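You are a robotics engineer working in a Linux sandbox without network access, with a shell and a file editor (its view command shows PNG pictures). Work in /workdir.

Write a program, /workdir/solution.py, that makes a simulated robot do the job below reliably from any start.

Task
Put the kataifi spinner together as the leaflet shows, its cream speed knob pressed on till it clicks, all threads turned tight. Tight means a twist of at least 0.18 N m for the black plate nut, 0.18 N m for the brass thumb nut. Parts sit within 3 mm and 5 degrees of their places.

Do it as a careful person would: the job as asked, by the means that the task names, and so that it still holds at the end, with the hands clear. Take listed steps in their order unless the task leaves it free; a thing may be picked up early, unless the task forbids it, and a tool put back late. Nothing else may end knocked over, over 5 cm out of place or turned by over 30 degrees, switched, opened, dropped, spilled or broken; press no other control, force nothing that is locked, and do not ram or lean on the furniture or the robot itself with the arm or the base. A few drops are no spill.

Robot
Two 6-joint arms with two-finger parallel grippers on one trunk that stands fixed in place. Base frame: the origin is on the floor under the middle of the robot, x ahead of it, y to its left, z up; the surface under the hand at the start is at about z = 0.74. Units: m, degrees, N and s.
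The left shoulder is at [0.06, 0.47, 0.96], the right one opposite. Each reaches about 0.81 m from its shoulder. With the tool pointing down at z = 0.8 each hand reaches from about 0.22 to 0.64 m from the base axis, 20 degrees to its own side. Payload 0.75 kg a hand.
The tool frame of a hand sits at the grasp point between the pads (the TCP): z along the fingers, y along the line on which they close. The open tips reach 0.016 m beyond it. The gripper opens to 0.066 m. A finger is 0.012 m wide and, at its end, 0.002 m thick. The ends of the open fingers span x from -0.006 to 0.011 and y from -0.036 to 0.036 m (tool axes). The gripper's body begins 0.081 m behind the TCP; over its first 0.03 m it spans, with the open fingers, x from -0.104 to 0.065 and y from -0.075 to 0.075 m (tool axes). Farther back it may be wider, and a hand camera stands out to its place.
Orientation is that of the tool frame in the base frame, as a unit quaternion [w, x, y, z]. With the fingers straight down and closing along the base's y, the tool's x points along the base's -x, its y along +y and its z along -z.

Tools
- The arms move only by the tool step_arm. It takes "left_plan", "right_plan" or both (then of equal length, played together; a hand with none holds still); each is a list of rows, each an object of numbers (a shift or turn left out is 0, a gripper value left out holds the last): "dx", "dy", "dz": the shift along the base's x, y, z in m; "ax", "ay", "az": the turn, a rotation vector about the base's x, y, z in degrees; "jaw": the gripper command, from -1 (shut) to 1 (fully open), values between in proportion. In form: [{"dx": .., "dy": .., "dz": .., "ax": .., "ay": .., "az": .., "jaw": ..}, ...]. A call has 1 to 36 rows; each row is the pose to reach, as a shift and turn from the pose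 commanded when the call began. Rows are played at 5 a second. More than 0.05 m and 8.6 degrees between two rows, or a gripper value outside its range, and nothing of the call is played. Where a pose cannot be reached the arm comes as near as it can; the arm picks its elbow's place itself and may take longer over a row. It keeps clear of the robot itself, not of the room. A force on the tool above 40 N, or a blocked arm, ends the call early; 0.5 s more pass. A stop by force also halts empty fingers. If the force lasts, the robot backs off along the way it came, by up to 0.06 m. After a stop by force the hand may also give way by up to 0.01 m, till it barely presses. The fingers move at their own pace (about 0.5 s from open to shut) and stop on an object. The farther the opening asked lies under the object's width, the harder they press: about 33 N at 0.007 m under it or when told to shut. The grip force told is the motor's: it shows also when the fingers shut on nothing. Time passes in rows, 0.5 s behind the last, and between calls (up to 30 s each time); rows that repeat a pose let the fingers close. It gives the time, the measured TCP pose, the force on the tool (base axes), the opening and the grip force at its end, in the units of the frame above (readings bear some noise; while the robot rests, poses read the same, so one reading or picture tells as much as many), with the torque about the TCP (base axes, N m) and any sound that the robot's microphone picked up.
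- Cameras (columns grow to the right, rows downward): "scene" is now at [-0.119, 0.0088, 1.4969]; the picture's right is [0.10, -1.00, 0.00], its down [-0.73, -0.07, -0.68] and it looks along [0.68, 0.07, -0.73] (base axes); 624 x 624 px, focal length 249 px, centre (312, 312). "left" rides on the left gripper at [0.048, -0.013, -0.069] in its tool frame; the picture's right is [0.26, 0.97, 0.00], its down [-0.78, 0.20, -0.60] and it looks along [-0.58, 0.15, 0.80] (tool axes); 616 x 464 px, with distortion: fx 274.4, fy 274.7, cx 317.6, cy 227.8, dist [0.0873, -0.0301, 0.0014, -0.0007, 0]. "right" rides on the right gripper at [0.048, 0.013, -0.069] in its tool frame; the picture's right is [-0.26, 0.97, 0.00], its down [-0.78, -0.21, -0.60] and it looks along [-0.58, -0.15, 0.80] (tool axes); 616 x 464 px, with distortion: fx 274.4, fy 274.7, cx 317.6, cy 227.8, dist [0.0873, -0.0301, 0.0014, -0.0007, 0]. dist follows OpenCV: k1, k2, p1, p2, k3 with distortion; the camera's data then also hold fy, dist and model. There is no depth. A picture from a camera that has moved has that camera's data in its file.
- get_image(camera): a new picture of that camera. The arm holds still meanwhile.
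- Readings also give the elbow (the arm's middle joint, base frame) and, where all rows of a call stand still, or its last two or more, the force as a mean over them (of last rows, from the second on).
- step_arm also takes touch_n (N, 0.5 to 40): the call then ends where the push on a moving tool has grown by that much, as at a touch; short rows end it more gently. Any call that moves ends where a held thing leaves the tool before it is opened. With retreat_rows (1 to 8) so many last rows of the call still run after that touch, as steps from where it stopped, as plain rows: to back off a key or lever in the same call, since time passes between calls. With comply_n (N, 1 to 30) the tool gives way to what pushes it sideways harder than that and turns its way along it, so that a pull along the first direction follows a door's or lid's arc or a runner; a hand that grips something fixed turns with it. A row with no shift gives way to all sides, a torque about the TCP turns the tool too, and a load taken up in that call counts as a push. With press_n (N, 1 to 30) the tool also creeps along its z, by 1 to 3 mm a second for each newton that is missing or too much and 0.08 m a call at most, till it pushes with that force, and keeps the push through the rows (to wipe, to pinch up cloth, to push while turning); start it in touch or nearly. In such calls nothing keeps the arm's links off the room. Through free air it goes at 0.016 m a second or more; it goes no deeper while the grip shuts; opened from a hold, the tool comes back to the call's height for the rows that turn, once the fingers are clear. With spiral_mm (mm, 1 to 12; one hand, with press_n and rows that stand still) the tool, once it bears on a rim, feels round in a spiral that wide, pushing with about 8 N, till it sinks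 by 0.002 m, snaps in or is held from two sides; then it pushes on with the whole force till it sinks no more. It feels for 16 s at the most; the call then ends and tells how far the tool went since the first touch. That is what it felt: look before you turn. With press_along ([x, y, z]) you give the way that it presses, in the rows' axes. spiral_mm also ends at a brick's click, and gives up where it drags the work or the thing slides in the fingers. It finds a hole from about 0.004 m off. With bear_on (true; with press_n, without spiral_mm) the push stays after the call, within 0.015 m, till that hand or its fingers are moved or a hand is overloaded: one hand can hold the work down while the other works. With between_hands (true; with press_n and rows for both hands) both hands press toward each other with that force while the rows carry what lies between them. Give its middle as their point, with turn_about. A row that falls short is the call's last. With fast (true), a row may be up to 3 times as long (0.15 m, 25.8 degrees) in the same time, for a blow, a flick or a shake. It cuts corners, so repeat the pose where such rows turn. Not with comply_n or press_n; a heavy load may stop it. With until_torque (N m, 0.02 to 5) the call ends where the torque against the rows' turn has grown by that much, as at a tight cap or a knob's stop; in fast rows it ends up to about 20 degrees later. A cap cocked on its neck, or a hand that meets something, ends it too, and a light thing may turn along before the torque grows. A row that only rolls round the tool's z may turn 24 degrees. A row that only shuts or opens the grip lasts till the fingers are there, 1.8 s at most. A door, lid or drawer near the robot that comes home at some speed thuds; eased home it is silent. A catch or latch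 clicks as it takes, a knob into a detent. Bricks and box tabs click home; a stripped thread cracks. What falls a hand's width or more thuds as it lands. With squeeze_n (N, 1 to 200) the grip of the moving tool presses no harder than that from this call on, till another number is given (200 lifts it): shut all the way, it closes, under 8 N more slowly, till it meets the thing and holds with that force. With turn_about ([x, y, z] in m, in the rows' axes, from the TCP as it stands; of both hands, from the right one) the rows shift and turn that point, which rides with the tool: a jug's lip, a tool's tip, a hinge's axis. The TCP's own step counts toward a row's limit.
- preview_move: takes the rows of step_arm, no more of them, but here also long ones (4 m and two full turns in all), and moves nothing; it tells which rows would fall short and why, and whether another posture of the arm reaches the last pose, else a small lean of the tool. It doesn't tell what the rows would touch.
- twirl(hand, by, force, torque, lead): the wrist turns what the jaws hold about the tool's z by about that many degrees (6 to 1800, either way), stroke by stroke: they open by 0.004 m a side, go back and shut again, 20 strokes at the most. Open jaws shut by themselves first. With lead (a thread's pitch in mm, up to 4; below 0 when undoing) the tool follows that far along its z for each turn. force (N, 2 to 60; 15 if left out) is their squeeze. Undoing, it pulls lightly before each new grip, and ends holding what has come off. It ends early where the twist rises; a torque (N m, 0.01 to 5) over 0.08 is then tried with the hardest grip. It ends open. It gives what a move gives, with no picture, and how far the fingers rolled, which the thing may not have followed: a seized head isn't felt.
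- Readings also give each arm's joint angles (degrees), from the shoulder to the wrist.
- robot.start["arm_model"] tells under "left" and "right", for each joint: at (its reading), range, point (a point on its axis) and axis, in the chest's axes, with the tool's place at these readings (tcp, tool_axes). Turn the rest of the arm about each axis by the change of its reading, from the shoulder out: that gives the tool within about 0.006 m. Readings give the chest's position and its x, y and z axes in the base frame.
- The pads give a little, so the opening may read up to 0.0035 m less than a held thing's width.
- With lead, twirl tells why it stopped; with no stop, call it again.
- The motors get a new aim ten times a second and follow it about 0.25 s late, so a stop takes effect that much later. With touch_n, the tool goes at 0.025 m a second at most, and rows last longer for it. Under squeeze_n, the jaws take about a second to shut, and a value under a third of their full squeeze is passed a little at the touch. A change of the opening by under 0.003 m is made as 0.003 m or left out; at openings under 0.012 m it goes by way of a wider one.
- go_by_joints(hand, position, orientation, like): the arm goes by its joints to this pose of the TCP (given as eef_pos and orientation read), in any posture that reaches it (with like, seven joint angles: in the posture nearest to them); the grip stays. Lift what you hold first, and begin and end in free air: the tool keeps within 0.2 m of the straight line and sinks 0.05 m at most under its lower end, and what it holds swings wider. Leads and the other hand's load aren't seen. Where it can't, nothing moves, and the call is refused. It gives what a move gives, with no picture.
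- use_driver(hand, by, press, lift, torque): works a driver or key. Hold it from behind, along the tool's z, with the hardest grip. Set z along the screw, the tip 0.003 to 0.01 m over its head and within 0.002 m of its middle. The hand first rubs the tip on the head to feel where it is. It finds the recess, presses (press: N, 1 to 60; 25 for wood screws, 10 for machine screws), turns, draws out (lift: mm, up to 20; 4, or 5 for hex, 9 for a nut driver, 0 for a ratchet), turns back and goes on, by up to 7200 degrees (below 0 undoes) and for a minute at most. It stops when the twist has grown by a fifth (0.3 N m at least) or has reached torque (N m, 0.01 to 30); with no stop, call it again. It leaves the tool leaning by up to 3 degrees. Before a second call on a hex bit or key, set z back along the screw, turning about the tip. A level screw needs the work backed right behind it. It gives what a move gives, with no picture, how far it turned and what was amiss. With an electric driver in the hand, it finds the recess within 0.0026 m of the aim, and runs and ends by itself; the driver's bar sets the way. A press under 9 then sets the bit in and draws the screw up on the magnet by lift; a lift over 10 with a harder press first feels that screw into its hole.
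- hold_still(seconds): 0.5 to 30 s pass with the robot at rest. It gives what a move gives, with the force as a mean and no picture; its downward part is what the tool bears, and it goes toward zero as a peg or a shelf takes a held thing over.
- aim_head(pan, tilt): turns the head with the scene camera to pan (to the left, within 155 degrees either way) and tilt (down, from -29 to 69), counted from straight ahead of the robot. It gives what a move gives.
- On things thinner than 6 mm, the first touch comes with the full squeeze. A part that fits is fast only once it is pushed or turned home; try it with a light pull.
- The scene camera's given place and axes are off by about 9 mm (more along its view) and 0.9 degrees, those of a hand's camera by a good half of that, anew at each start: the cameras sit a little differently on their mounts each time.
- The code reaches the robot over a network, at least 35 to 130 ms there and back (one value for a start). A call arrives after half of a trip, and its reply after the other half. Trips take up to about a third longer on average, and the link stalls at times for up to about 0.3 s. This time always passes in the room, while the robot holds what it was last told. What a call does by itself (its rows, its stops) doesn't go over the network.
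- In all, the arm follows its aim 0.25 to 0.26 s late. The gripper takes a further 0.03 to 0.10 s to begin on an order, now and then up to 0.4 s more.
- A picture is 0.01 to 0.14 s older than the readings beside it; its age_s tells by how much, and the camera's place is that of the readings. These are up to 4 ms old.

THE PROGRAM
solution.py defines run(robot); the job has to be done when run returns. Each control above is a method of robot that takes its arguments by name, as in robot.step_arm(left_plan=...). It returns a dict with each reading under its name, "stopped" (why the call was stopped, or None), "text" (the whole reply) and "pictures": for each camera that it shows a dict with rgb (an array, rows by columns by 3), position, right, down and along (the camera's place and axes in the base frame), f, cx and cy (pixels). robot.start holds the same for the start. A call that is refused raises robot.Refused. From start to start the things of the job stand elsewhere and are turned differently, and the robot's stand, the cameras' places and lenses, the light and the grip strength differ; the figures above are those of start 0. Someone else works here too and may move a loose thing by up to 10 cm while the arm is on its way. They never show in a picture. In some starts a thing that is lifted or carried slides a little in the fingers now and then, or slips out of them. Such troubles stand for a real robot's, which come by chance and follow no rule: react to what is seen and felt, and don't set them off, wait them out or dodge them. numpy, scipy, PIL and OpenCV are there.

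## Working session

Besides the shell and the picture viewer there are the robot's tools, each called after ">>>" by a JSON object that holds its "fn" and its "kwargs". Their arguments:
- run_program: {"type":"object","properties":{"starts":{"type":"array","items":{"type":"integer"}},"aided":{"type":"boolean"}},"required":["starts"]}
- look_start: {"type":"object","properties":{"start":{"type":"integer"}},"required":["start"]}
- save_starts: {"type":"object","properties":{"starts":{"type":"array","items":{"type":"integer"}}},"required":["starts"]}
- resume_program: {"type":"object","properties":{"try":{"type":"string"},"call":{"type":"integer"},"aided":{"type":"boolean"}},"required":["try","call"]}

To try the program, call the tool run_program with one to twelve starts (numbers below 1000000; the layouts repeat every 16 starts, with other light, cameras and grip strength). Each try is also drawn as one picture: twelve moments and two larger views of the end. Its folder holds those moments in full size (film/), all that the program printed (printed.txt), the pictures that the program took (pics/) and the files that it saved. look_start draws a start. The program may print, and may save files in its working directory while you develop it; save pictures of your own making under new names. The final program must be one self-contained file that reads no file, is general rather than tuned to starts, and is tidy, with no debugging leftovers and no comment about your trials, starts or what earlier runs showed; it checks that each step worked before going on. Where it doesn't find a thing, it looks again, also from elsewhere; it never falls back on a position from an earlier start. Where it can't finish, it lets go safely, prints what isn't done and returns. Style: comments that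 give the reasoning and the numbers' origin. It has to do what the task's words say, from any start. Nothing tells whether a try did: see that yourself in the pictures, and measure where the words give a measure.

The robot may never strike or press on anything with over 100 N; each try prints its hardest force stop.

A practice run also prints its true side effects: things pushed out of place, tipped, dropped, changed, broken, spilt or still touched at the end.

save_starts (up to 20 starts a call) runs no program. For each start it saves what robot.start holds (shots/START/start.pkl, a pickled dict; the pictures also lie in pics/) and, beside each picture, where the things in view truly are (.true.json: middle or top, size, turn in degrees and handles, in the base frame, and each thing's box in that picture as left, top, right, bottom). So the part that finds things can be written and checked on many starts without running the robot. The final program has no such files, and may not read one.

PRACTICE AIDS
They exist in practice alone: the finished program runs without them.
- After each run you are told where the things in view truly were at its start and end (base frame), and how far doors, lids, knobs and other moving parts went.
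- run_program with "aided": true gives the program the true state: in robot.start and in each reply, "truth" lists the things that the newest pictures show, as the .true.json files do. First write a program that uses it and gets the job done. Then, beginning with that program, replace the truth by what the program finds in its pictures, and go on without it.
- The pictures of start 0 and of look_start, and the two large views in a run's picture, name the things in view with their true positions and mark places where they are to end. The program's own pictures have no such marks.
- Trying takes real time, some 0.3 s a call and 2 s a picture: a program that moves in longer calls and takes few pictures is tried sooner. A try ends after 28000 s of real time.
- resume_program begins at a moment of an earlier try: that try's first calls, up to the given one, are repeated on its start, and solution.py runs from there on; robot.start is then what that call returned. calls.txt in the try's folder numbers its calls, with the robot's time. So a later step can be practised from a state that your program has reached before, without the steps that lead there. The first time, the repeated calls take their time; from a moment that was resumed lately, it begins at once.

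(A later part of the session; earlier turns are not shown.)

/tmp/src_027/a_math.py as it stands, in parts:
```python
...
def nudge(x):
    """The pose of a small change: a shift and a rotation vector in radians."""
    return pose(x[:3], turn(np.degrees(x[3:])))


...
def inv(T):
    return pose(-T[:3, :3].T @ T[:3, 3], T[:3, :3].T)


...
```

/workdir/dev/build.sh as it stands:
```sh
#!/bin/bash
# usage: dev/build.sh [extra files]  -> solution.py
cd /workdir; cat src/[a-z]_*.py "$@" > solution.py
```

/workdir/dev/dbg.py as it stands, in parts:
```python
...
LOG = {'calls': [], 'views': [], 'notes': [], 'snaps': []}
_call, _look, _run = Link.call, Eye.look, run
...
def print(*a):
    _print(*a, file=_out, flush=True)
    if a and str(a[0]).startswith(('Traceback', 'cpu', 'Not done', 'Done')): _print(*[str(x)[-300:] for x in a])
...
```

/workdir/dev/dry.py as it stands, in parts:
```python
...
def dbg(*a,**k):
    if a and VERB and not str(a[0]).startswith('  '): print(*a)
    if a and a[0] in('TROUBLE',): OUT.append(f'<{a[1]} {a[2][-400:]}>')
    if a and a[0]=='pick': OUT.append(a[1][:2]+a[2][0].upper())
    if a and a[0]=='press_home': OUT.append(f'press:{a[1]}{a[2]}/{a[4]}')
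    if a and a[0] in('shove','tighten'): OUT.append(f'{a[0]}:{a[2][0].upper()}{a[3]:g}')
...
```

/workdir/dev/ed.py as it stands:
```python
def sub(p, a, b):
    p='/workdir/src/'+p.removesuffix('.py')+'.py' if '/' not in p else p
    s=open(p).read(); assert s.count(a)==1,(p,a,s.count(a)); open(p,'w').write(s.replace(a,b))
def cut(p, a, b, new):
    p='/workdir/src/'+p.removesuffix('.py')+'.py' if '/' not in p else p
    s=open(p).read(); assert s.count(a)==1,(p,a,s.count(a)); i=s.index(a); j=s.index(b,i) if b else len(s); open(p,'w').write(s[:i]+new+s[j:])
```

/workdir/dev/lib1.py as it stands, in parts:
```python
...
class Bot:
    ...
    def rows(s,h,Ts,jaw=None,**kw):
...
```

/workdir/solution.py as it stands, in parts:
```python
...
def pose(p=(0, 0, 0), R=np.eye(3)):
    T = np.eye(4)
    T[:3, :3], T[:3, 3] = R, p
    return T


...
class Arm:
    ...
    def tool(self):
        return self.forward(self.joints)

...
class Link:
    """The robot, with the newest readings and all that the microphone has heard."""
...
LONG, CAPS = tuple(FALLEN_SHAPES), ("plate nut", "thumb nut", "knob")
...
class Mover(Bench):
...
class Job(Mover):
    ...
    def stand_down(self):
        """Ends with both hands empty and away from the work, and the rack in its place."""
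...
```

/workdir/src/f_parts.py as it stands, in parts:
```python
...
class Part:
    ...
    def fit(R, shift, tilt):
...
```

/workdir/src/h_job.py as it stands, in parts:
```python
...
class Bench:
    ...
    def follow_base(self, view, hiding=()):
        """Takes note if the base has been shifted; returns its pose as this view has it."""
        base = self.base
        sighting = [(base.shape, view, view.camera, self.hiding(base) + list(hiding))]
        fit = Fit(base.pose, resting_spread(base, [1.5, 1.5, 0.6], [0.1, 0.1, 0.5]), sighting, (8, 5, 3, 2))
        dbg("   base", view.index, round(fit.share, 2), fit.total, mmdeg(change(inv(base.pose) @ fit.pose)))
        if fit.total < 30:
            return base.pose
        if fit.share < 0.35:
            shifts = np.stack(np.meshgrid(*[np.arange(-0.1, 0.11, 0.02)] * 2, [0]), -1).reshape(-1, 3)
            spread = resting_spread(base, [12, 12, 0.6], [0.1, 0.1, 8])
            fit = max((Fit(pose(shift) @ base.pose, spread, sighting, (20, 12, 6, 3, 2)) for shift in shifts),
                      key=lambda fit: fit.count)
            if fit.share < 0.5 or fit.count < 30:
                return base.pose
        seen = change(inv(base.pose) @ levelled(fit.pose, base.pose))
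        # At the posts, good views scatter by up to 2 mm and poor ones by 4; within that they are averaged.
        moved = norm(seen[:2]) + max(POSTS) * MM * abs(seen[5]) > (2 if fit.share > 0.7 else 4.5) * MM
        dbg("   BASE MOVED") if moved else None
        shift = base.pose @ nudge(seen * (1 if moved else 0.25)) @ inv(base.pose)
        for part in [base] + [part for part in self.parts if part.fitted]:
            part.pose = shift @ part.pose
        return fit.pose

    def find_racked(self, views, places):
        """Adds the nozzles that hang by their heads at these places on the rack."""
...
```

```bash
cd /workdir
cat > dev/slip.py <<'E'


class _Late(Exception): pass
_T0, _call2, _carry2 = _tm.time(), Link.call, Mover.carry
def _carry(self, hand, targets):
    rng = LOG.setdefault('rng', np.random.default_rng(int(self.base.pose[0, 3] * 1e7)))
    p = {'nozzle': .08, 'rack': .05}.get(hand.held.kind, .28 if hand.held.kind in LONG else .13)
    LOG['armed'] = rng.random() < p and LOG.get('drops', 0) < 4 and self.failures == 0
    try: return _carry2(self, hand, targets)
    finally: LOG['armed'] = False
def _slipping(self, name, **a):
    if _tm.time() - _T0 > 5400: raise _Late
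    for hand in LOG['job'].hands if LOG.get('armed') and name == 'step_arm' and len(a) == 1 else ():
        key = hand.name + '_plan'
        if hand.held and len(a.get(key, ())) > 3:
            LOG['armed'] = False; LOG['drops'] = LOG.get('drops', 0) + 1
            k = LOG['rng'].integers(0, min(len(a[key]), 14)); rows = [dict(r) for r in a[key][:k + 3]]
            for r in rows[k:]: r['jaw'] = 1
            _call2(self, name, **{key: rows}); dbg('DROPPED', hand.held.kind, hand.arm.tool[:3, 3])
            return dict(_call2(self, name, **{key: [{'jaw': -1}]}), stopped='test drop')
    return _call2(self, name, **a)
Link.call, Mover.carry = _slipping, _carry
def dev_run(robot):
    try: _run(robot)
    except _Late: print('TIME LIMIT')
E
grep -n "_call\b\|Link.call\|^import\|^from" dev/dbg.py | cut -c1-160; dev/build.sh dev/dbg.py dev/slip.py; python -c "import ast;ast.parse(open('solution.py').read())"; cd dev; export OMP_NUM_THREADS=1; (python dry.py 6 > /tmp/d1.txt 2>&1 &); python dry.py 8 | cut -c1-400; sleep 20; cut -c1-400 /tmp/d1.txt; cat S.py | head -8 | cut -c1-200
```

```text
4:import pickle as _pk, time as _tm, base64 as _b64, zlib as _zl, traceback as _tb
6:_call, _look, _run = Link.call, Eye.look, run
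20:    try: r = _call(self, name, **kw)
33:Link.call, Eye.look = _c, _l
8 23 huR | plL plR | plL tighten:R240 | slL slL slR | hoR noR shove:R0.028 <found no way to move the bar > baR | noR noL noR raL noR noR noL noR raL | hoR | thR tighten:R160 thR thL <cannot get round the thumb nut > <cannot get round the thumb nut > <cannot get round the thumb nut > <cannot get round the thumb nut > <cannot get round the thumb nut > <cannot get round the thumb nut > <cannot get ro
 [0. 0. 0.]
 [0. 0. 0.]]. le "/workdir/src/a_math.py", line 36, in turn_vector
    return Rotation.from_matrix(R).as_rotvec(degrees=True)
           ~~~~~~~~~~~~~~~~~~~~^^^
  File "scipy/spatial/transform/_rotation.pyx", line 1143, in scipy.spatial.transform._rotation.Rotation.from_matrix
ValueError: Non-positive determinant (left-handed or null coordinate frame) in rotation matrix 0: [[0. 0. 0.]
 [0. 0. 0.]
 [0. 0. 0.]].
> <Non-positive determinant (left-handed or null coordinate frame) in rotation matrix 0: [[0. 0. 0.]
 [0. 0. 0.]
 [0. 0. 0.]]. le "/workdir/src/a_math.py", line 36, in turn_vector
    return Rotation.from_matrix(R).as_rotvec(degrees=True)
           ~~~~~~~~~~~~~~~~~~~~^^^
  File "scipy/spatial/transform/_rotation.pyx", line 1143, in scipy.spatial.transform._rotation.Rotation.from_matrix
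ValueError: Non-positive determinant (left-handed or null coordinate frame) in rotation matrix 0: [[0. 0. 0.]
 [0. 0. 0.]
 [0. 0. 0.]].
> <Non-positive determinant (left-handed or null coordinate frame) in rotation matrix 0: [[0. 0. 0.]
 [0. 0. 0.]
 [0. 0. 0.]]. le "/workdir/src/a_math.py", line 36, in turn_vector
    return Rotation.from_matrix(R).as_rotvec(degrees=True)
           ~~~~~~~~~~~~~~~~~~~~^^^
  File "scipy/spatial/transform/_rotation.pyx", line 1143, in scipy.spatial.transform._rotation.Rotation.from_matrix
ValueError: Non-positive determinant (left-handed or null coordinate frame) in rotation matrix 0: [[0. 0. 0.]
 [0. 0. 0.]
 [0. 0. 0.]].
> <Non-positive determinant (left-handed or null coordinate frame) in rotation matrix 0: [[0. 0. 0.]
 [0. 0. 0.]
 [0. 0. 0.]]. le "/workdir/src/a_math.py", line 36, in turn_vector
    return Rotation.from_matrix(R).as_rotvec(degrees=True)
           ~~~~~~~~~~~~~~~~~~~~^^^
  File "scipy/spatial/transform/_rotation.pyx", line 1143, in scipy.spatial.transform._rotation.Rotation.from_matrix
ValueError: Non-positive determinant (left-handed or null coordinate frame) in rotation matrix 0: [[0. 0. 0.]
 [0. 0. 0.]
 [0. 0. 0.]].
> e) @ fit.pose)))
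                                                                     ~~~~~~^^^^^^^^^^^^^^^^^^^^^^^^^^^
  File "/workdir/src/a_math.py", line 56, in change
    return np.r_[T[:3, 3], np.radians(turn_vector(T[:3, :3]))]
                                      ~~~~~~~~~~~^^^^^^^^^^^
  File "/workdir/src/a_math.py", line 36, in turn_vector
    return Rotation.from_matrix(R).as_rotvec(degrees=True)
           ~~~~~~~~~~~~~~~~~~~~^^^
  File "scipy/spatial/transform/_rotation.pyx", line 1143, in scipy.spatial.transform._rotation.Rotation.from_matrix
ValueError: Non-positive determinant (left-handed or null coordinate frame) in rotation matrix 0: [[0. 0. 0.]
 [0. 0. 0.]
 [0. 0. 0.]].
 sim 1275 cpu 101
6 20 huL | plL | plL tighten:L110 | slL slL | baR | noL noR noR noR raL noL noL raL | hoR | thR tighten:R110 thR thL <cannot get round the thumb nut > <cannot get round the thumb nut > <cannot get round the thumb nut > <cannot get round the thumb nut > <cannot get round the thumb nut > <cannot get round the thumb nut > <cannot get round the thumb nut > <Non-positive determinant (left-handed or nul
 [-0.  0.  0.]
 [ 0.  0.  0.]]. dir/src/a_math.py", line 36, in turn_vector
    return Rotation.from_matrix(R).as_rotvec(degrees=True)
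           ~~~~~~~~~~~~~~~~~~~~^^^
  File "scipy/spatial/transform/_rotation.pyx", line 1143, in scipy.spatial.transform._rotation.Rotation.from_matrix
ValueError: Non-positive determinant (left-handed or null coordinate frame) in rotation matrix 0: [[ 0. -0.  0.]
 [-0.  0.  0.]
 [ 0.  0.  0.]].
> <Non-positive determinant (left-handed or null coordinate frame) in rotation matrix 0: [[ 0. -0.  0.]
 [-0.  0.  0.]
 [ 0.  0.  0.]]. dir/src/a_math.py", line 36, in turn_vector
    return Rotation.from_matrix(R).as_rotvec(degrees=True)
           ~~~~~~~~~~~~~~~~~~~~^^^
  File "scipy/spatial/transform/_rotation.pyx", line 1143, in scipy.spatial.transform._rotation.Rotation.from_matrix
ValueError: Non-positive determinant (left-handed or null coordinate frame) in rotation matrix 0: [[ 0. -0.  0.]
 [-0.  0.  0.]
 [ 0.  0.  0.]].
> <Non-positive determinant (left-handed or null coordinate frame) in rotation matrix 0: [[ 0. -0.  0.]
 [-0.  0.  0.]
 [ 0.  0.  0.]]. dir/src/a_math.py", line 36, in turn_vector
    return Rotation.from_matrix(R).as_rotvec(degrees=True)
           ~~~~~~~~~~~~~~~~~~~~^^^
  File "scipy/spatial/transform/_rotation.pyx", line 1143, in scipy.spatial.transform._rotation.Rotation.from_matrix
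ValueError: Non-positive determinant (left-handed or null coordinate frame) in rotation matrix 0: [[ 0. -0.  0.]
 [-0.  0.  0.]
 [ 0.  0.  0.]].
> <Non-positive determinant (left-handed or null coordinate frame) in rotation matrix 0: [[ 0. -0.  0.]
 [-0.  0.  0.]
 [ 0.  0.  0.]]. dir/src/a_math.py", line 36, in turn_vector
    return Rotation.from_matrix(R).as_rotvec(degrees=True)
           ~~~~~~~~~~~~~~~~~~~~^^^
  File "scipy/spatial/transform/_rotation.pyx", line 1143, in scipy.spatial.transform._rotation.Rotation.from_matrix
ValueError: Non-positive determinant (left-handed or null coordinate frame) in rotation matrix 0: [[ 0. -0.  0.]
 [-0.  0.  0.]
 [ 0.  0.  0.]].
> pose)))
                                                                     ~~~~~~^^^^^^^^^^^^^^^^^^^^^^^^^^^
  File "/workdir/src/a_math.py", line 56, in change
    return np.r_[T[:3, 3], np.radians(turn_vector(T[:3, :3]))]
                                      ~~~~~~~~~~~^^^^^^^^^^^
  File "/workdir/src/a_math.py", line 36, in turn_vector
    return Rotation.from_matrix(R).as_rotvec(degrees=True)
           ~~~~~~~~~~~~~~~~~~~~^^^
  File "scipy/spatial/transform/_rotation.pyx", line 1143, in scipy.spatial.transform._rotation.Rotation.from_matrix
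ValueError: Non-positive determinant (left-handed or null coordinate frame) in rotation matrix 0: [[ 0. -0.  0.]
 [-0.  0.  0.]
 [ 0.  0.  0.]].
 sim 1054 cpu 36
import glob,pickle,json,sys,time
for _f in sorted(glob.glob('/workdir/src/[a-z]_*.py')): exec(compile(open(_f).read(),_f,'exec'))
QUIET=False
def dbg(*a,**k):
    if a and not QUIET: print(*a)
def mmdeg(x): return (np.asarray(x)*[1000,1000,1000,57.3,57.3,57.3]).round(1)
from scipy.optimize import least_squares
BASE=SHAPES['base']
```

```bash
cd /workdir/dev; export OMP_NUM_THREADS=1; python - <<'E'
from ed import *
cut('h_job','''        shift = base.pose @ nudge(seen''','''        return fit.pose

    def find_racked''','''        before, base.pose = base.pose, base.pose @ nudge(seen * (1 if moved else 0.25))
        for part in [part for part in self.parts if part.fitted]:
            part.pose = base.pose @ inv(before) @ part.pose
''')
E
sed -i "s/OUT.append(f'<{a\[1\]} {a\[2\]\[-400:\]}>')/OUT.append(f'<{str(a[1])[:60]} {a[2][-100:]}>')/" dry.py; (python dry.py 6 > /tmp/d1.txt 2>&1 &); python dry.py 8 | cut -c1-400 | head -3; sleep 5; cut -c1-400 /tmp/d1.txt | head -3; cd ..; dev/build.sh dev/dbg.py dev/slip.py
```

```text
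8 23 huR | plL plR | plL tighten:R240 | slL slL slR | hoR noR shove:R0.028 <found no way to move the bar > baR | noR noL noR raL noR noR noL noR raL | hoR | thR tighten:R240 thR tighten:L100 | liR | knR press:right0.6/15 | sim 1401 cpu 96
6 20 huL | plL | plL tighten:L110 | slL slL | baR | noL noR noR noR raL noL noL raL | hoR | thR tighten:R130 thR thL tighten:L210 | liR liL | knR press:right0.6/15 | sim 1239 cpu 33
```

>>> {"fn": "run_program", "kwargs": {"starts": [76,77,78,79,80,81,82,83,84,85,86,87], "aided": true}}

```text
start 76: the program ran to its end; ended at 2984 s after 1846 calls; force stops 0; side effects: none; picture: runs/029_start76/film.png
truly, at the start (base frame, m): spinner base middle [0.529, -0.113, 0.815], turned -94.0 degrees; black drive hub middle [0.383, 0.161, 0.747], turned -147.0 degrees; copper hot plate middle [0.539, 0.196, 0.751], turned -89.0 degrees; spacer sleeve middle [0.557, 0.36, 0.771], turned 54.0 degrees; spacer sleeve middle [0.417, 0.356, 0.771], turned -48.0 degrees; brass nozzle middle [0.295, 0.194, 0.745], turned 94.0 degrees; brass nozzle middle [0.381, -0.025, 0.745], turned 111.0 degrees; brass nozzle middle [0.335, 0.079, 0.746], turned -42.0 degrees; brass nozzle middle [0.372, -0.135, 0.746], turned -180.0 degrees; brass nozzle middle [0.381, -0.218, 0.745], turned -12.0 degrees; brass nozzle middle [0.327, -0.219, 0.768], turned -86.0 degrees; nozzle bar middle [0.488, -0.33, 0.745], turned 0.0 degrees; white batter hopper middle [0.554, -0.424, 0.768], turned -1.0 degrees; hopper lid middle [0.522, -0.515, 0.754], turned -12.0 degrees; black plate nut middle [0.312, 0.239, 0.749], turned -135.0 degrees; brass thumb nut middle [0.373, -0.573, 0.752], turned -58.0 degrees
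truly, at the end (base frame, m): spinner base middle [0.528, -0.113, 0.815], turned -94.0 degrees; copper hot plate middle [0.529, -0.113, 0.815], turned -94.0 degrees; spacer sleeve middle [0.538, 0.026, 0.821], turned 60.0 degrees; spacer sleeve middle [0.52, -0.253, 0.821], turned 108.0 degrees; nozzle bar middle [0.529, -0.114, 0.857], turned -94.0 degrees; white batter hopper middle [0.528, -0.113, 0.89], turned 87.0 degrees; hopper lid middle [0.527, -0.113, 0.926], turned 87.0 degrees; black plate nut middle [0.528, -0.113, 0.835], turned -63.0 degrees; brass thumb nut middle [0.519, -0.253, 0.888], turned 141.0 degrees; brass thumb nut middle [0.538, 0.026, 0.888], turned -40.0 degrees; cream speed knob middle [0.448, -0.233, 0.802], turned -67.0 degrees; baklava middle [0.432, -0.73, 0.759], turned -86.0 degrees; baked kataifi shrimp middle [0.478, 0.708, 0.758], turned -94.0 degrees; oblong sweet dish middle [0.47, -0.73, 0.745], turned -90.0 degrees; honey cookie middle [0.508, -0.73, 0.759], turned -93.0 degrees; baked kataifi shrimp middle [0.534, 0.708, 0.758], turned -87.0 degrees
Done: the spinner is put together.
cpu 218 pictures 294

start 77: the program ran to its end; ended at 2352 s after 1409 calls; force stops 0; side effects: none; picture: runs/029_start77/film.png
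truly, at the start (base frame, m): spinner base middle [0.471, -0.05, 0.815], turned -88.0 degrees; black drive hub middle [0.407, 0.261, 0.747], turned -82.0 degrees; copper hot plate middle [0.576, 0.305, 0.751], turned -96.0 degrees; spacer sleeve middle [0.264, 0.325, 0.771], turned -154.0 degrees; spacer sleeve middle [0.361, 0.361, 0.771], turned -41.0 degrees; brass nozzle middle [0.606, 0.152, 0.745], turned -69.0 degrees; brass nozzle middle [0.321, 0.199, 0.746], turned 136.0 degrees; brass nozzle middle [0.267, 0.26, 0.746], turned -149.0 degrees; brass nozzle middle [0.266, 0.101, 0.746], turned 70.0 degrees; brass nozzle middle [0.327, -0.056, 0.746], turned 24.0 degrees; brass nozzle middle [0.237, -0.137, 0.745], turned -29.0 degrees; nozzle bar middle [0.414, -0.267, 0.745], turned -1.0 degrees; white batter hopper middle [0.496, -0.366, 0.768], turned -8.0 degrees; hopper lid middle [0.546, -0.534, 0.754], turned 13.0 degrees; black plate nut middle [0.294, 0.406, 0.749], turned 33.0 degrees; brass thumb nut middle [0.27, -0.374, 0.752], turned -50.0 degrees
truly, at the end (base frame, m): spinner base middle [0.47, -0.051, 0.815], turned -87.0 degrees; copper hot plate middle [0.47, -0.051, 0.815], turned 179.0 degrees; spacer sleeve middle [0.464, 0.089, 0.821], turned -63.0 degrees; spacer sleeve middle [0.477, -0.191, 0.821], turned 165.0 degrees; brass nozzle middle [0.469, -0.014, 0.852], turned 80.0 degrees; nozzle bar middle [0.47, -0.05, 0.857], turned 92.0 degrees; white batter hopper middle [0.47, -0.051, 0.89], turned 93.0 degrees; hopper lid middle [0.47, -0.052, 0.926], turned 92.0 degrees; brass thumb nut middle [0.464, 0.089, 0.888], turned 96.0 degrees; brass thumb nut middle [0.476, -0.191, 0.888], turned 166.0 degrees; cream speed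 knob middle [0.404, -0.179, 0.802], turned -27.0 degrees; baklava middle [0.382, -0.68, 0.759], turned -86.0 degrees; oblong sweet dish middle [0.42, -0.68, 0.745], turned -90.0 degrees; honey cookie middle [0.458, -0.68, 0.759], turned -93.0 degrees; baked kataifi shrimp middle [0.428, 0.758, 0.758], turned -94.0 degrees; baked kataifi shrimp middle [0.484, 0.758, 0.758], turned -87.0 degrees
Done: the spinner is put together.
cpu 141 pictures 215

start 78: the program ran to its end; ended at 2708 s after 1628 calls; force stops 0; side effects: none; picture: runs/029_start78/film.png
truly, at the start (base frame, m): spinner base middle [0.505, 0.05, 0.815], turned -90.0 degrees; black drive hub middle [0.383, 0.297, 0.747], turned -13.0 degrees; copper hot plate middle [0.538, 0.39, 0.751], turned -85.0 degrees; spacer sleeve middle [0.357, 0.406, 0.771], turned -164.0 degrees; spacer sleeve middle [0.344, 0.209, 0.771], turned 161.0 degrees; brass nozzle middle [0.374, -0.106, 0.746], turned 156.0 degrees; brass nozzle middle [0.405, -0.133, 0.746], turned 99.0 degrees; brass nozzle middle [0.29, 0.043, 0.746], turned 10.0 degrees; brass nozzle middle [0.363, 0.146, 0.768], turned 75.0 degrees; brass nozzle middle [0.309, 0.367, 0.745], turned 89.0 degrees; brass nozzle middle [0.366, -0.002, 0.746], turned 179.0 degrees; nozzle bar middle [0.495, -0.175, 0.745], turned 0.0 degrees; white batter hopper middle [0.515, -0.26, 0.768], turned 0.0 degrees; hopper lid middle [0.554, -0.386, 0.754], turned -30.0 degrees; black plate nut middle [0.384, 0.499, 0.749], turned 164.0 degrees; brass thumb nut middle [0.303, -0.105, 0.752], turned -74.0 degrees
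truly, at the end (base frame, m): spinner base middle [0.505, 0.051, 0.815], turned -90.0 degrees; copper hot plate middle [0.505, 0.05, 0.815], turned -180.0 degrees; spacer sleeve middle [0.504, 0.19, 0.821], turned -143.0 degrees; spacer sleeve middle [0.505, -0.089, 0.821], turned 73.0 degrees; brass nozzle middle [0.505, 0.136, 0.852], turned -16.0 degrees; nozzle bar middle [0.506, 0.05, 0.857], turned 90.0 degrees; white batter hopper middle [0.505, 0.051, 0.89], turned 90.0 degrees; hopper lid middle [0.506, 0.051, 0.926], turned 90.0 degrees; brass thumb nut middle [0.504, 0.191, 0.888], turned -23.0 degrees; brass thumb nut middle [0.505, -0.089, 0.888], turned 33.0 degrees; cream speed knob middle [0.433, -0.074, 0.802], turned -31.0 degrees; baklava middle [0.432, -0.58, 0.759], turned -86.0 degrees; oblong sweet dish middle [0.47, -0.58, 0.745], turned -90.0 degrees; honey cookie middle [0.508, -0.58, 0.759], turned -93.0 degrees
Done: the spinner is put together.
cpu 253 pictures 266

start 79: the program ran to its end; ended at 3571 s after 2256 calls; force stops 0; side effects: none; picture: runs/029_start79/film.png
truly, at the start (base frame, m): spinner base middle [0.532, 0.004, 0.815], turned 91.0 degrees; black drive hub middle [0.39, 0.217, 0.747], turned -31.0 degrees; copper hot plate middle [0.587, 0.388, 0.751], turned 150.0 degrees; spacer sleeve middle [0.446, 0.216, 0.771], turned -1.0 degrees; spacer sleeve middle [0.317, 0.33, 0.771], turned -1.0 degrees; brass nozzle middle [0.384, 0.028, 0.745], turned -5.0 degrees; brass nozzle middle [0.385, -0.043, 0.746], turned 8.0 degrees; brass nozzle middle [0.304, -0.288, 0.746], turned 99.0 degrees; brass nozzle middle [0.38, 0.145, 0.745], turned 112.0 degrees; brass nozzle middle [0.303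, 0.18, 0.745], turned -89.0 degrees; brass nozzle middle [0.387, -0.395, 0.746], turned 119.0 degrees; nozzle bar middle [0.481, -0.217, 0.745], turned -1.0 degrees; white batter hopper middle [0.56, -0.3, 0.768], turned 6.0 degrees; hopper lid middle [0.609, -0.446, 0.754], turned -167.0 degrees; black plate nut middle [0.309, 0.236, 0.749], turned -59.0 degrees; brass thumb nut middle [0.382, -0.161, 0.752], turned 70.0 degrees
truly, at the end (base frame, m): spinner base middle [0.532, 0.004, 0.815], turned 91.0 degrees; copper hot plate middle [0.532, 0.004, 0.815], turned 177.0 degrees; spacer sleeve middle [0.536, -0.136, 0.821], turned -66.0 degrees; spacer sleeve middle [0.529, 0.144, 0.821], turned 106.0 degrees; nozzle bar middle [0.532, 0.005, 0.857], turned 92.0 degrees; white batter hopper middle [0.532, 0.005, 0.89], turned 92.0 degrees; hopper lid middle [0.533, 0.006, 0.926], turned -88.0 degrees; black plate nut middle [0.532, 0.004, 0.835], turned -157.0 degrees; brass thumb nut middle [0.528, 0.144, 0.888], turned -170.0 degrees; brass thumb nut middle [0.536, -0.136, 0.888], turned 22.0 degrees; cream speed knob middle [0.373, -0.157, 0.75], turned -82.0 degrees; baklava middle [0.432, -0.63, 0.759], turned -86.0 degrees; oblong sweet dish middle [0.47, -0.63, 0.745], turned -90.0 degrees; honey cookie middle [0.508, -0.63, 0.759], turned -93.0 degrees; baked kataifi shrimp middle [0.478, 0.808, 0.758], turned -94.0 degrees
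Not done: knob (found no way to move the knob).
cpu 434 pictures 374

start 80: the program ran to its end; ended at 2433 s after 1501 calls; force stops 0; side effects: none; picture: runs/029_start80/film.png
truly, at the start (base frame, m): spinner base middle [0.529, 0.078, 0.815], turned -91.0 degrees; black drive hub middle [0.455, 0.285, 0.747], turned -165.0 degrees; copper hot plate middle [0.605, 0.478, 0.751], turned -58.0 degrees; spacer sleeve middle [0.371, 0.412, 0.771], turned 9.0 degrees; spacer sleeve middle [0.315, 0.268, 0.771], turned -144.0 degrees; brass nozzle middle [0.378, 0.272, 0.745], turned -7.0 degrees; brass nozzle middle [0.292, 0.445, 0.746], turned -168.0 degrees; brass nozzle middle [0.38, 0.174, 0.746], turned -171.0 degrees; brass nozzle middle [0.403, 0.348, 0.746], turned -87.0 degrees; brass nozzle middle [0.381, 0.112, 0.746], turned 23.0 degrees; brass nozzle middle [0.287, 0.08, 0.746], turned -125.0 degrees; nozzle bar middle [0.476, -0.137, 0.745], turned -4.0 degrees; white batter hopper middle [0.496, -0.22, 0.768], turned 2.0 degrees; hopper lid middle [0.49, -0.295, 0.754], turned 0.0 degrees; black plate nut middle [0.388, 0.524, 0.749], turned -156.0 degrees; brass thumb nut middle [0.412, -0.373, 0.752], turned -113.0 degrees
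truly, at the end (base frame, m): spinner base middle [0.529, 0.078, 0.815], turned -91.0 degrees; copper hot plate middle [0.529, 0.078, 0.815], turned -87.0 degrees; spacer sleeve middle [0.532, 0.217, 0.821], turned 46.0 degrees; spacer sleeve middle [0.526, -0.063, 0.821], turned 96.0 degrees; nozzle bar middle [0.529, 0.077, 0.857], turned 89.0 degrees; white batter hopper middle [0.53, 0.078, 0.89], turned 89.0 degrees; hopper lid middle [0.529, 0.078, 0.926], turned 89.0 degrees; black plate nut middle [0.529, 0.078, 0.835], turned -92.0 degrees; brass thumb nut middle [0.526, -0.062, 0.888], turned -44.0 degrees; brass thumb nut middle [0.532, 0.218, 0.888], turned -38.0 degrees; cream speed knob middle [0.455, -0.046, 0.802], turned 21.0 degrees; baklava middle [0.432, -0.53, 0.759], turned -86.0 degrees; oblong sweet dish middle [0.47, -0.53, 0.745], turned -90.0 degrees; honey cookie middle [0.508, -0.53, 0.759], turned -93.0 degrees
Done: the spinner is put together.
cpu 137 pictures 240

start 81: the program ran to its end; ended at 1975 s after 1245 calls; force stops 0; side effects: none; picture: runs/029_start81/film.png
truly, at the start (base frame, m): spinner base middle [0.511, 0.095, 0.815], turned -88.0 degrees; black drive hub middle [0.469, 0.396, 0.747], turned 49.0 degrees; copper hot plate middle [0.652, 0.469, 0.751], turned -19.0 degrees; spacer sleeve middle [0.462, 0.568, 0.771], turned 96.0 degrees; spacer sleeve middle [0.396, 0.382, 0.771], turned 42.0 degrees; brass nozzle middle [0.353, 0.224, 0.745], turned 75.0 degrees; brass nozzle middle [0.318, 0.364, 0.746], turned 18.0 degrees; brass nozzle middle [0.285, -0.06, 0.746], turned 70.0 degrees; brass nozzle middle [0.378, -0.016, 0.746], turned -38.0 degrees; brass nozzle middle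 [0.38, 0.302, 0.745], turned -39.0 degrees; brass nozzle middle [0.305, 0.286, 0.746], turned 67.0 degrees; nozzle bar middle [0.444, -0.134, 0.745], turned -2.0 degrees; white batter hopper middle [0.576, -0.213, 0.768], turned -1.0 degrees; hopper lid middle [0.539, -0.348, 0.754], turned -175.0 degrees; black plate nut middle [0.337, 0.434, 0.749], turned 152.0 degrees; brass thumb nut middle [0.336, -0.204, 0.752], turned -68.0 degrees
truly, at the end (base frame, m): spinner base middle [0.511, 0.095, 0.815], turned -88.0 degrees; copper hot plate middle [0.511, 0.095, 0.815], turned -90.0 degrees; spacer sleeve middle [0.516, -0.045, 0.821], turned 119.0 degrees; spacer sleeve middle [0.506, 0.235, 0.821], turned 54.0 degrees; brass nozzle middle [0.392, 0.415, 0.745], turned 167.0 degrees; brass nozzle middle [0.318, 0.364, 0.746], turned 18.0 degrees; brass nozzle middle [0.309, -0.344, 0.745], turned 72.0 degrees; brass nozzle middle [0.354, -0.02, 0.746], turned -69.0 degrees; brass nozzle middle [0.311, 0.496, 0.745], turned 20.0 degrees; brass nozzle middle [0.373, 0.576, 0.746], turned 77.0 degrees; nozzle bar middle [0.381, 0.033, 0.749], turned 93.0 degrees; white batter hopper middle [0.53, -0.265, 0.768], turned 7.0 degrees; hopper lid middle [0.539, -0.348, 0.754], turned -175.0 degrees; black plate nut middle [0.511, 0.095, 0.835], turned -136.0 degrees; brass thumb nut middle [0.61, -0.486, 0.752], turned -48.0 degrees; brass thumb nut middle [0.306, -0.261, 0.752], turned -4.0 degrees
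Not done: bar, nozzle, hopper, thumb nut, lid, knob (cannot get at the bar).
cpu 248 pictures 259

start 82: the program ran to its end; ended at 2512 s after 1553 calls; force stops 0; side effects: none; picture: runs/029_start82/film.png
truly, at the start (base frame, m): spinner base middle [0.505, 0.1, 0.815], turned -90.0 degrees; black drive hub middle [0.349, 0.382, 0.747], turned 36.0 degrees; copper hot plate middle [0.576, 0.459, 0.751], turned -83.0 degrees; spacer sleeve middle [0.359, 0.543, 0.771], turned 164.0 degrees; spacer sleeve middle [0.394, 0.457, 0.771], turned -107.0 degrees; brass nozzle middle [0.363, 0.293, 0.745], turned 146.0 degrees; brass nozzle middle [0.437, 0.31, 0.746], turned -106.0 degrees; brass nozzle middle [0.318, -0.225, 0.746], turned 127.0 degrees; brass nozzle middle [0.324, -0.04, 0.746], turned 127.0 degrees; brass nozzle middle [0.293, 0.166, 0.745], turned 1.0 degrees; brass nozzle middle [0.275, 0.05, 0.745], turned -98.0 degrees; nozzle bar middle [0.49, -0.121, 0.745], turned 2.0 degrees; white batter hopper middle [0.54, -0.204, 0.768], turned 0.0 degrees; hopper lid middle [0.522, -0.289, 0.754], turned -4.0 degrees; black plate nut middle [0.378, 0.604, 0.749], turned -128.0 degrees; brass thumb nut middle [0.329, -0.399, 0.752], turned 102.0 degrees
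truly, at the end (base frame, m): spinner base middle [0.505, 0.1, 0.815], turned -90.0 degrees; copper hot plate middle [0.506, 0.099, 0.815], turned -90.0 degrees; spacer sleeve middle [0.506, 0.239, 0.821], turned 4.0 degrees; spacer sleeve middle [0.506, -0.041, 0.821], turned -73.0 degrees; nozzle bar middle [0.506, 0.099, 0.857], turned 90.0 degrees; white batter hopper middle [0.505, 0.101, 0.89], turned 90.0 degrees; hopper lid middle [0.505, 0.101, 0.926], turned 90.0 degrees; black plate nut middle [0.505, 0.1, 0.835], turned -100.0 degrees; brass thumb nut middle [0.505, -0.04, 0.888], turned 18.0 degrees; brass thumb nut middle [0.505, 0.24, 0.888], turned 144.0 degrees; cream speed knob middle [0.433, -0.025, 0.802], turned -114.0 degrees; baklava middle [0.432, -0.53, 0.759], turned -86.0 degrees; oblong sweet dish middle [0.47, -0.53, 0.745], turned -90.0 degrees; honey cookie middle [0.508, -0.53, 0.759], turned -93.0 degrees
Done: the spinner is put together.
cpu 143 pictures 237

start 83: the program ran to its end; ended at 2908 s after 1781 calls; force stops 0; side effects: none; picture: runs/029_start83/film.png
truly, at the start (base frame, m): spinner base middle [0.527, -0.105, 0.815], turned -87.0 degrees; black drive hub middle [0.323, 0.102, 0.747], turned -71.0 degrees; copper hot plate middle [0.531, 0.204, 0.751], turned -86.0 degrees; spacer sleeve middle [0.345, 0.333, 0.771], turned 178.0 degrees; spacer sleeve middle [0.304, 0.355, 0.771], turned -99.0 degrees; brass nozzle middle [0.351, 0.239, 0.745], turned -3.0 degrees; brass nozzle middle [0.3, -0.04, 0.746], turned 6.0 degrees; brass nozzle middle [0.301, 0.044, 0.746], turned 126.0 degrees; brass nozzle middle [0.286, -0.141, 0.745], turned -95.0 degrees; brass nozzle middle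 [0.298, -0.331, 0.745], turned -71.0 degrees; brass nozzle middle [0.311, -0.244, 0.746], turned -73.0 degrees; nozzle bar middle [0.495, -0.325, 0.745], turned 0.0 degrees; white batter hopper middle [0.613, -0.391, 0.768], turned 1.0 degrees; hopper lid middle [0.631, -0.563, 0.754], turned -37.0 degrees; black plate nut middle [0.299, 0.174, 0.749], turned 100.0 degrees; brass thumb nut middle [0.349, -0.61, 0.752], turned -86.0 degrees
truly, at the end (base frame, m): spinner base middle [0.527, -0.106, 0.815], turned -87.0 degrees; copper hot plate middle [0.528, -0.105, 0.815], turned -177.0 degrees; spacer sleeve middle [0.534, -0.245, 0.821], turned -133.0 degrees; spacer sleeve middle [0.52, 0.034, 0.821], turned 20.0 degrees; nozzle bar middle [0.527, -0.105, 0.857], turned 93.0 degrees; white batter hopper middle [0.527, -0.106, 0.89], turned 93.0 degrees; hopper lid middle [0.527, -0.106, 0.926], turned 92.0 degrees; brass thumb nut middle [0.52, 0.034, 0.888], turned 151.0 degrees; brass thumb nut middle [0.534, -0.245, 0.888], turned -12.0 degrees; cream speed knob middle [0.461, -0.234, 0.802], turned 98.0 degrees; baklava middle [0.432, -0.73, 0.759], turned -86.0 degrees; baked kataifi shrimp middle [0.478, 0.708, 0.758], turned -94.0 degrees; oblong sweet dish middle [0.47, -0.73, 0.745], turned -90.0 degrees; honey cookie middle [0.508, -0.73, 0.759], turned -93.0 degrees; baked kataifi shrimp middle [0.534, 0.708, 0.758], turned -87.0 degrees; baked kataifi shrimp middle [0.476, 0.804, 0.758], turned -85.0 degrees
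Done: the spinner is put together.
cpu 161 pictures 281

start 84: the program ran to its end; ended at 2216 s after 1274 calls; force stops 0; side effects: none; picture: runs/029_start84/film.png
truly, at the start (base frame, m): spinner base middle [0.524, 0.031, 0.815], turned -96.0 degrees; black drive hub middle [0.306, 0.181, 0.747], turned 140.0 degrees; copper hot plate middle [0.569, 0.379, 0.751], turned -71.0 degrees; spacer sleeve middle [0.366, 0.197, 0.771], turned 53.0 degrees; spacer sleeve middle [0.323, 0.497, 0.771], turned -111.0 degrees; brass nozzle middle [0.379, 0.063, 0.745], turned -155.0 degrees; brass nozzle middle [0.281, 0.021, 0.745], turned 141.0 degrees; brass nozzle middle [0.289, -0.282, 0.746], turned -98.0 degrees; brass nozzle middle [0.286, -0.079, 0.746], turned -108.0 degrees; brass nozzle middle [0.32, 0.265, 0.746], turned -48.0 degrees; brass nozzle middle [0.377, -0.103, 0.746], turned 6.0 degrees; nozzle bar middle [0.495, -0.225, 0.745], turned 0.0 degrees; white batter hopper middle [0.563, -0.318, 0.768], turned -1.0 degrees; hopper lid middle [0.478, -0.42, 0.754], turned 13.0 degrees; black plate nut middle [0.397, 0.39, 0.749], turned -123.0 degrees; brass thumb nut middle [0.34, -0.383, 0.752], turned 89.0 degrees
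truly, at the end (base frame, m): spinner base middle [0.523, 0.031, 0.815], turned -97.0 degrees; copper hot plate middle [0.524, 0.03, 0.815], turned 174.0 degrees; spacer sleeve middle [0.508, -0.108, 0.821], turned 121.0 degrees; spacer sleeve middle [0.54, 0.17, 0.821], turned -59.0 degrees; nozzle bar middle [0.524, 0.031, 0.857], turned 83.0 degrees; white batter hopper middle [0.523, 0.032, 0.89], turned 83.0 degrees; hopper lid middle [0.524, 0.033, 0.926], turned 83.0 degrees; brass thumb nut middle [0.539, 0.17, 0.888], turned -121.0 degrees; brass thumb nut middle [0.507, -0.108, 0.888], turned -122.0 degrees; cream speed knob middle [0.437, -0.085, 0.802], turned -46.0 degrees; baklava middle [0.432, -0.63, 0.759], turned -86.0 degrees; oblong sweet dish middle [0.47, -0.63, 0.745], turned -90.0 degrees; honey cookie middle [0.508, -0.63, 0.759], turned -93.0 degrees; baked kataifi shrimp middle [0.478, 0.808, 0.758], turned -94.0 degrees
Done: the spinner is put together.
cpu 108 pictures 181

start 85: the program ran to its end; ended at 2476 s after 1506 calls; force stops 0; side effects: none; picture: runs/029_start85/film.png
truly, at the start (base frame, m): spinner base middle [0.48, -0.021, 0.815], turned 86.0 degrees; black drive hub middle [0.296, 0.182, 0.747], turned -111.0 degrees; copper hot plate middle [0.553, 0.318, 0.751], turned 56.0 degrees; spacer sleeve middle [0.304, 0.363, 0.771], turned -85.0 degrees; spacer sleeve middle [0.374, 0.309, 0.771], turned -141.0 degrees; brass nozzle middle [0.335, -0.126, 0.745], turned -165.0 degrees; brass nozzle middle [0.318, -0.175, 0.746], turned 86.0 degrees; brass nozzle middle [0.259, 0.113, 0.746], turned 131.0 degrees; brass nozzle middle [0.364, -0.009, 0.745], turned 175.0 degrees; brass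 nozzle middle [0.334, 0.025, 0.745], turned 133.0 degrees; brass nozzle middle [0.249, -0.002, 0.746], turned 176.0 degrees; nozzle bar middle [0.445, -0.275, 0.745], turned 0.0 degrees; white batter hopper middle [0.464, -0.34, 0.768], turned 2.0 degrees; hopper lid middle [0.48, -0.479, 0.754], turned 171.0 degrees; black plate nut middle [0.262, 0.293, 0.749], turned -60.0 degrees; brass thumb nut middle [0.315, -0.437, 0.752], turned -124.0 degrees
truly, at the end (base frame, m): spinner base middle [0.48, -0.021, 0.815], turned 86.0 degrees; copper hot plate middle [0.48, -0.021, 0.815], turned -4.0 degrees; spacer sleeve middle [0.471, -0.16, 0.821], turned -60.0 degrees; spacer sleeve middle [0.49, 0.119, 0.821], turned -34.0 degrees; nozzle bar middle [0.481, -0.02, 0.857], turned 86.0 degrees; white batter hopper middle [0.48, -0.021, 0.89], turned -94.0 degrees; hopper lid middle [0.48, -0.021, 0.926], turned -95.0 degrees; black plate nut middle [0.48, -0.021, 0.835], turned -23.0 degrees; brass thumb nut middle [0.47, -0.161, 0.888], turned -2.0 degrees; brass thumb nut middle [0.489, 0.119, 0.888], turned 34.0 degrees; cream speed knob middle [0.56, 0.099, 0.802], turned -17.0 degrees; baklava middle [0.382, -0.68, 0.759], turned -86.0 degrees; oblong sweet dish middle [0.42, -0.68, 0.745], turned -90.0 degrees; honey cookie middle [0.458, -0.68, 0.759], turned -93.0 degrees; baked kataifi shrimp middle [0.428, 0.758, 0.758], turned -94.0 degrees; baked kataifi shrimp middle [0.484, 0.758, 0.758], turned -87.0 degrees
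Done: the spinner is put together.
cpu 218 pictures 236

start 86: the program ran to its end; ended at 2532 s after 1462 calls; force stops 0; side effects: none; picture: runs/029_start86/film.png
truly, at the start (base frame, m): spinner base middle [0.52, -0.14, 0.815], turned -94.0 degrees; black drive hub middle [0.568, 0.075, 0.747], turned 114.0 degrees; copper hot plate middle [0.602, 0.24, 0.751], turned -91.0 degrees; spacer sleeve middle [0.451, 0.219, 0.771], turned 132.0 degrees; spacer sleeve middle [0.452, 0.083, 0.771], turned -32.0 degrees; brass nozzle middle [0.389, 0.175, 0.745], turned -159.0 degrees; brass nozzle middle [0.447, 0.151, 0.746], turned -26.0 degrees; brass nozzle middle [0.282, -0.092, 0.746], turned 50.0 degrees; brass nozzle middle [0.37, -0.212, 0.745], turned 171.0 degrees; brass nozzle middle [0.306, -0.311, 0.745], turned -163.0 degrees; brass nozzle middle [0.329, 0.026, 0.746], turned -99.0 degrees; nozzle bar middle [0.495, -0.375, 0.745], turned 0.0 degrees; white batter hopper middle [0.506, -0.454, 0.768], turned -2.0 degrees; hopper lid middle [0.556, -0.603, 0.754], turned -44.0 degrees; black plate nut middle [0.388, 0.272, 0.749], turned -33.0 degrees; brass thumb nut middle [0.352, -0.579, 0.752], turned 9.0 degrees
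truly, at the end (base frame, m): spinner base middle [0.52, -0.14, 0.815], turned -94.0 degrees; copper hot plate middle [0.521, -0.14, 0.815], turned -4.0 degrees; spacer sleeve middle [0.532, -0.001, 0.821], turned -178.0 degrees; spacer sleeve middle [0.51, -0.279, 0.821], turned -17.0 degrees; nozzle bar middle [0.521, -0.14, 0.857], turned 86.0 degrees; white batter hopper middle [0.521, -0.14, 0.89], turned 86.0 degrees; hopper lid middle [0.52, -0.14, 0.926], turned 86.0 degrees; black plate nut middle [0.52, -0.14, 0.835], turned 106.0 degrees; brass thumb nut middle [0.51, -0.28, 0.888], turned -144.0 degrees; brass thumb nut middle [0.531, -0.001, 0.888], turned -48.0 degrees; cream speed knob middle [0.439, -0.259, 0.802], turned 158.0 degrees; baked kataifi shrimp middle [0.478, 0.658, 0.758], turned -94.0 degrees; baked kataifi shrimp middle [0.534, 0.658, 0.758], turned -87.0 degrees; baked kataifi shrimp middle [0.476, 0.754, 0.758], turned -85.0 degrees; baklava middle [0.432, -0.78, 0.759], turned -86.0 degrees; aluminium oven tray middle [0.535, 0.705, 0.746], turned -90.0 degrees
Done: the spinner is put together.
cpu 188 pictures 208

start 87: the program ran to its end; ended at 2577 s after 1542 calls; force stops 0; side effects: none; picture: runs/029_start87/film.png
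truly, at the start (base frame, m): spinner base middle [0.51, -0.124, 0.815], turned -90.0 degrees; black drive hub middle [0.372, 0.126, 0.747], turned -56.0 degrees; copper hot plate middle [0.566, 0.262, 0.751], turned -70.0 degrees; spacer sleeve middle [0.374, 0.312, 0.771], turned -118.0 degrees; spacer sleeve middle [0.378, 0.402, 0.771], turned -127.0 degrees; brass nozzle middle [0.393, 0.045, 0.746], turned 129.0 degrees; brass nozzle middle [0.295, 0.155, 0.746], turned 83.0 degrees; brass nozzle middle [0.293, 0.084, 0.746], turned -123.0 degrees; brass nozzle middle [0.374, -0.187, 0.746], turned 174.0 degrees; brass nozzle middle [0.284, -0.021, 0.745], turned 104.0 degrees; brass nozzle middle [0.32, -0.403, 0.746], turned 116.0 degrees; nozzle bar middle [0.495, -0.325, 0.745], turned 0.0 degrees; white batter hopper middle [0.519, -0.392, 0.768], turned 1.0 degrees; hopper lid middle [0.564, -0.551, 0.754], turned 83.0 degrees; black plate nut middle [0.337, 0.217, 0.749], turned -100.0 degrees; brass thumb nut middle [0.479, -0.478, 0.752], turned -36.0 degrees
truly, at the end (base frame, m): spinner base middle [0.51, -0.124, 0.815], turned -90.0 degrees; copper hot plate middle [0.51, -0.123, 0.815], turned -180.0 degrees; spacer sleeve middle [0.51, 0.016, 0.821], turned -46.0 degrees; spacer sleeve middle [0.51, -0.263, 0.821], turned 53.0 degrees; nozzle bar middle [0.51, -0.124, 0.857], turned 90.0 degrees; white batter hopper middle [0.51, -0.125, 0.89], turned 90.0 degrees; hopper lid middle [0.51, -0.125, 0.926], turned -90.0 degrees; brass thumb nut middle [0.51, -0.264, 0.888], turned 163.0 degrees; brass thumb nut middle [0.509, 0.016, 0.888], turned 139.0 degrees; cream speed knob middle [0.438, -0.249, 0.802], turned -39.0 degrees; baklava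 middle [0.432, -0.73, 0.759], turned -86.0 degrees; baked kataifi shrimp middle [0.478, 0.708, 0.758], turned -94.0 degrees; oblong sweet dish middle [0.47, -0.73, 0.745], turned -90.0 degrees; honey cookie middle [0.508, -0.73, 0.759], turned -93.0 degrees; baked kataifi shrimp middle [0.534, 0.708, 0.758], turned -87.0 degrees; baked kataifi shrimp middle [0.476, 0.804, 0.758], turned -85.0 degrees
Done: the spinner is put together.
cpu 187 pictures 230
```

```bash
cd /workdir; cp -r src /tmp/src_029; for s in 76 77 78 79 80 81 82 83 84 85 86 87; do echo -n "$s: "; grep -h "DROPPED\|TROUBLE\|EXAMINE\|^shove" runs/029_start$s/dbg.txt | sed -E "s/^DROPPED (.*) \[.*/D:\1/; s/^TROUBLE test drop.*//; s/^TROUBLE stopped.*left the tool.*/SLIP/; s/^TROUBLE (the )?(.{0,30}).*/<\2>/; s/^   EXAMINE ([a-z ]*) \[.*\] \(([0-9.]*), [0-9]*, 'tilt', ([0-9]*).*/ex(\2,\3)/; s/^   EXAMINE.*None.*/exNone/; s/^shove.*/shove/" | tr '\n' ' ' | cut -c1-520; echo; done
```

```text
76: D:bar  ex(0.97,0) shove <found no way to move the bar > ex(0.91,0) D:nozzle  ex(0.86,82) D:hopper  ex(0.8,0) ex(0.48,103) ex(0.95,12) D:lid  ex(0.88,0) 

77: D:plate  ex(0.82,0) D:bar  ex(1.0,0) ex(0.92,0) ex(0.62,0) D:thumb nut  ex(0.8,90) <thumb nut is not where it was > 

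78: <bar had not gone home > D:nozzle  ex(0.87,82) <nozzle had not gone home > D:hopper  ex(0.17,90) ex(0.17,90) ex(0.25,92) ex(0.61,180) ex(0.88,0) <thumb nut is not where it was > ex(0.81,0) 

79: D:sleeve  ex(0.88,90) ex(0.79,82) ex(0.83,82) <no grip for the nozzle > shove <found no way to move the nozzl> ex(0.26,82) ex(0.77,82) shove <found no way to move the nozzl> ex(0.76,82) D:hopper  ex(0.82,0) D:lid  ex(0.86,0) <lid had not gone home > shove <found no way to move the knob > ex(0.63,0) shove <found no way to move the knob > ex(0.58,0) shove <found no way to move the knob > ex(0.77,0) shove <found no way to move the knob > ex(0.53,0) shove <found no way to move the knob > ex(0.61,0) shove <found no way 

80: ex(0.93,0) D:sleeve  ex(0.81,90) ex(0.78,82) <nozzle is not where it was > ex(0.82,82) D:hopper  ex(0.93,0) <thumb nut is not where it was > ex(0.82,0) 

81: ex(0.6,82) <hub did not come between the f> ex(0.57,0) D:sleeve  ex(0.79,90) D:bar  ex(0.87,0) ex(0.67,82) shove <found no way to move the bar > ex(0.81,0) <cannot get at the bar > <cannot get at the bar > <cannot get at the bar > <cannot get at the bar > <cannot get at the bar > <cannot get at the bar > <cannot get at the bar > <cannot get at the bar > <cannot get at the bar > 

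82: D:hopper  ex(0.93,0) D:thumb nut  ex(0.97,90) SLIP ex(0.79,0) <thumb nut is the other way up > D:knob  ex(0.7,0) 

83: ex(0.86,0) ex(0.84,82) ex(0.73,82) D:plate  ex(0.68,0) <plate nut is not yet down and > D:sleeve  ex(0.78,90) ex(0.91,90) D:hopper  ex(0.81,0) D:thumb nut  ex(0.63,0) <thumb nut is the other way up > 

84: D:bar  ex(0.91,0) D:lid  ex(0.91,0) 

85: D:bar  ex(0.9,0) shove <found no way to move the nozzl> ex(0.81,82) D:hopper  ex(0.96,90) ex(0.83,0) D:lid  ex(0.92,1) 

86: <plate is not where it was > ex(0.83,0) D:sleeve  ex(0.75,0) D:thumb nut  ex(0.76,0) D:lid  ex(0.95,1) 

87: shove <found no way to move the bar > ex(0.98,0) D:nozzle  ex(0.73,82) <hopper had not gone home > D:thumb nut  ex(0.77,0) D:lid  ex(0.83,1) 
```

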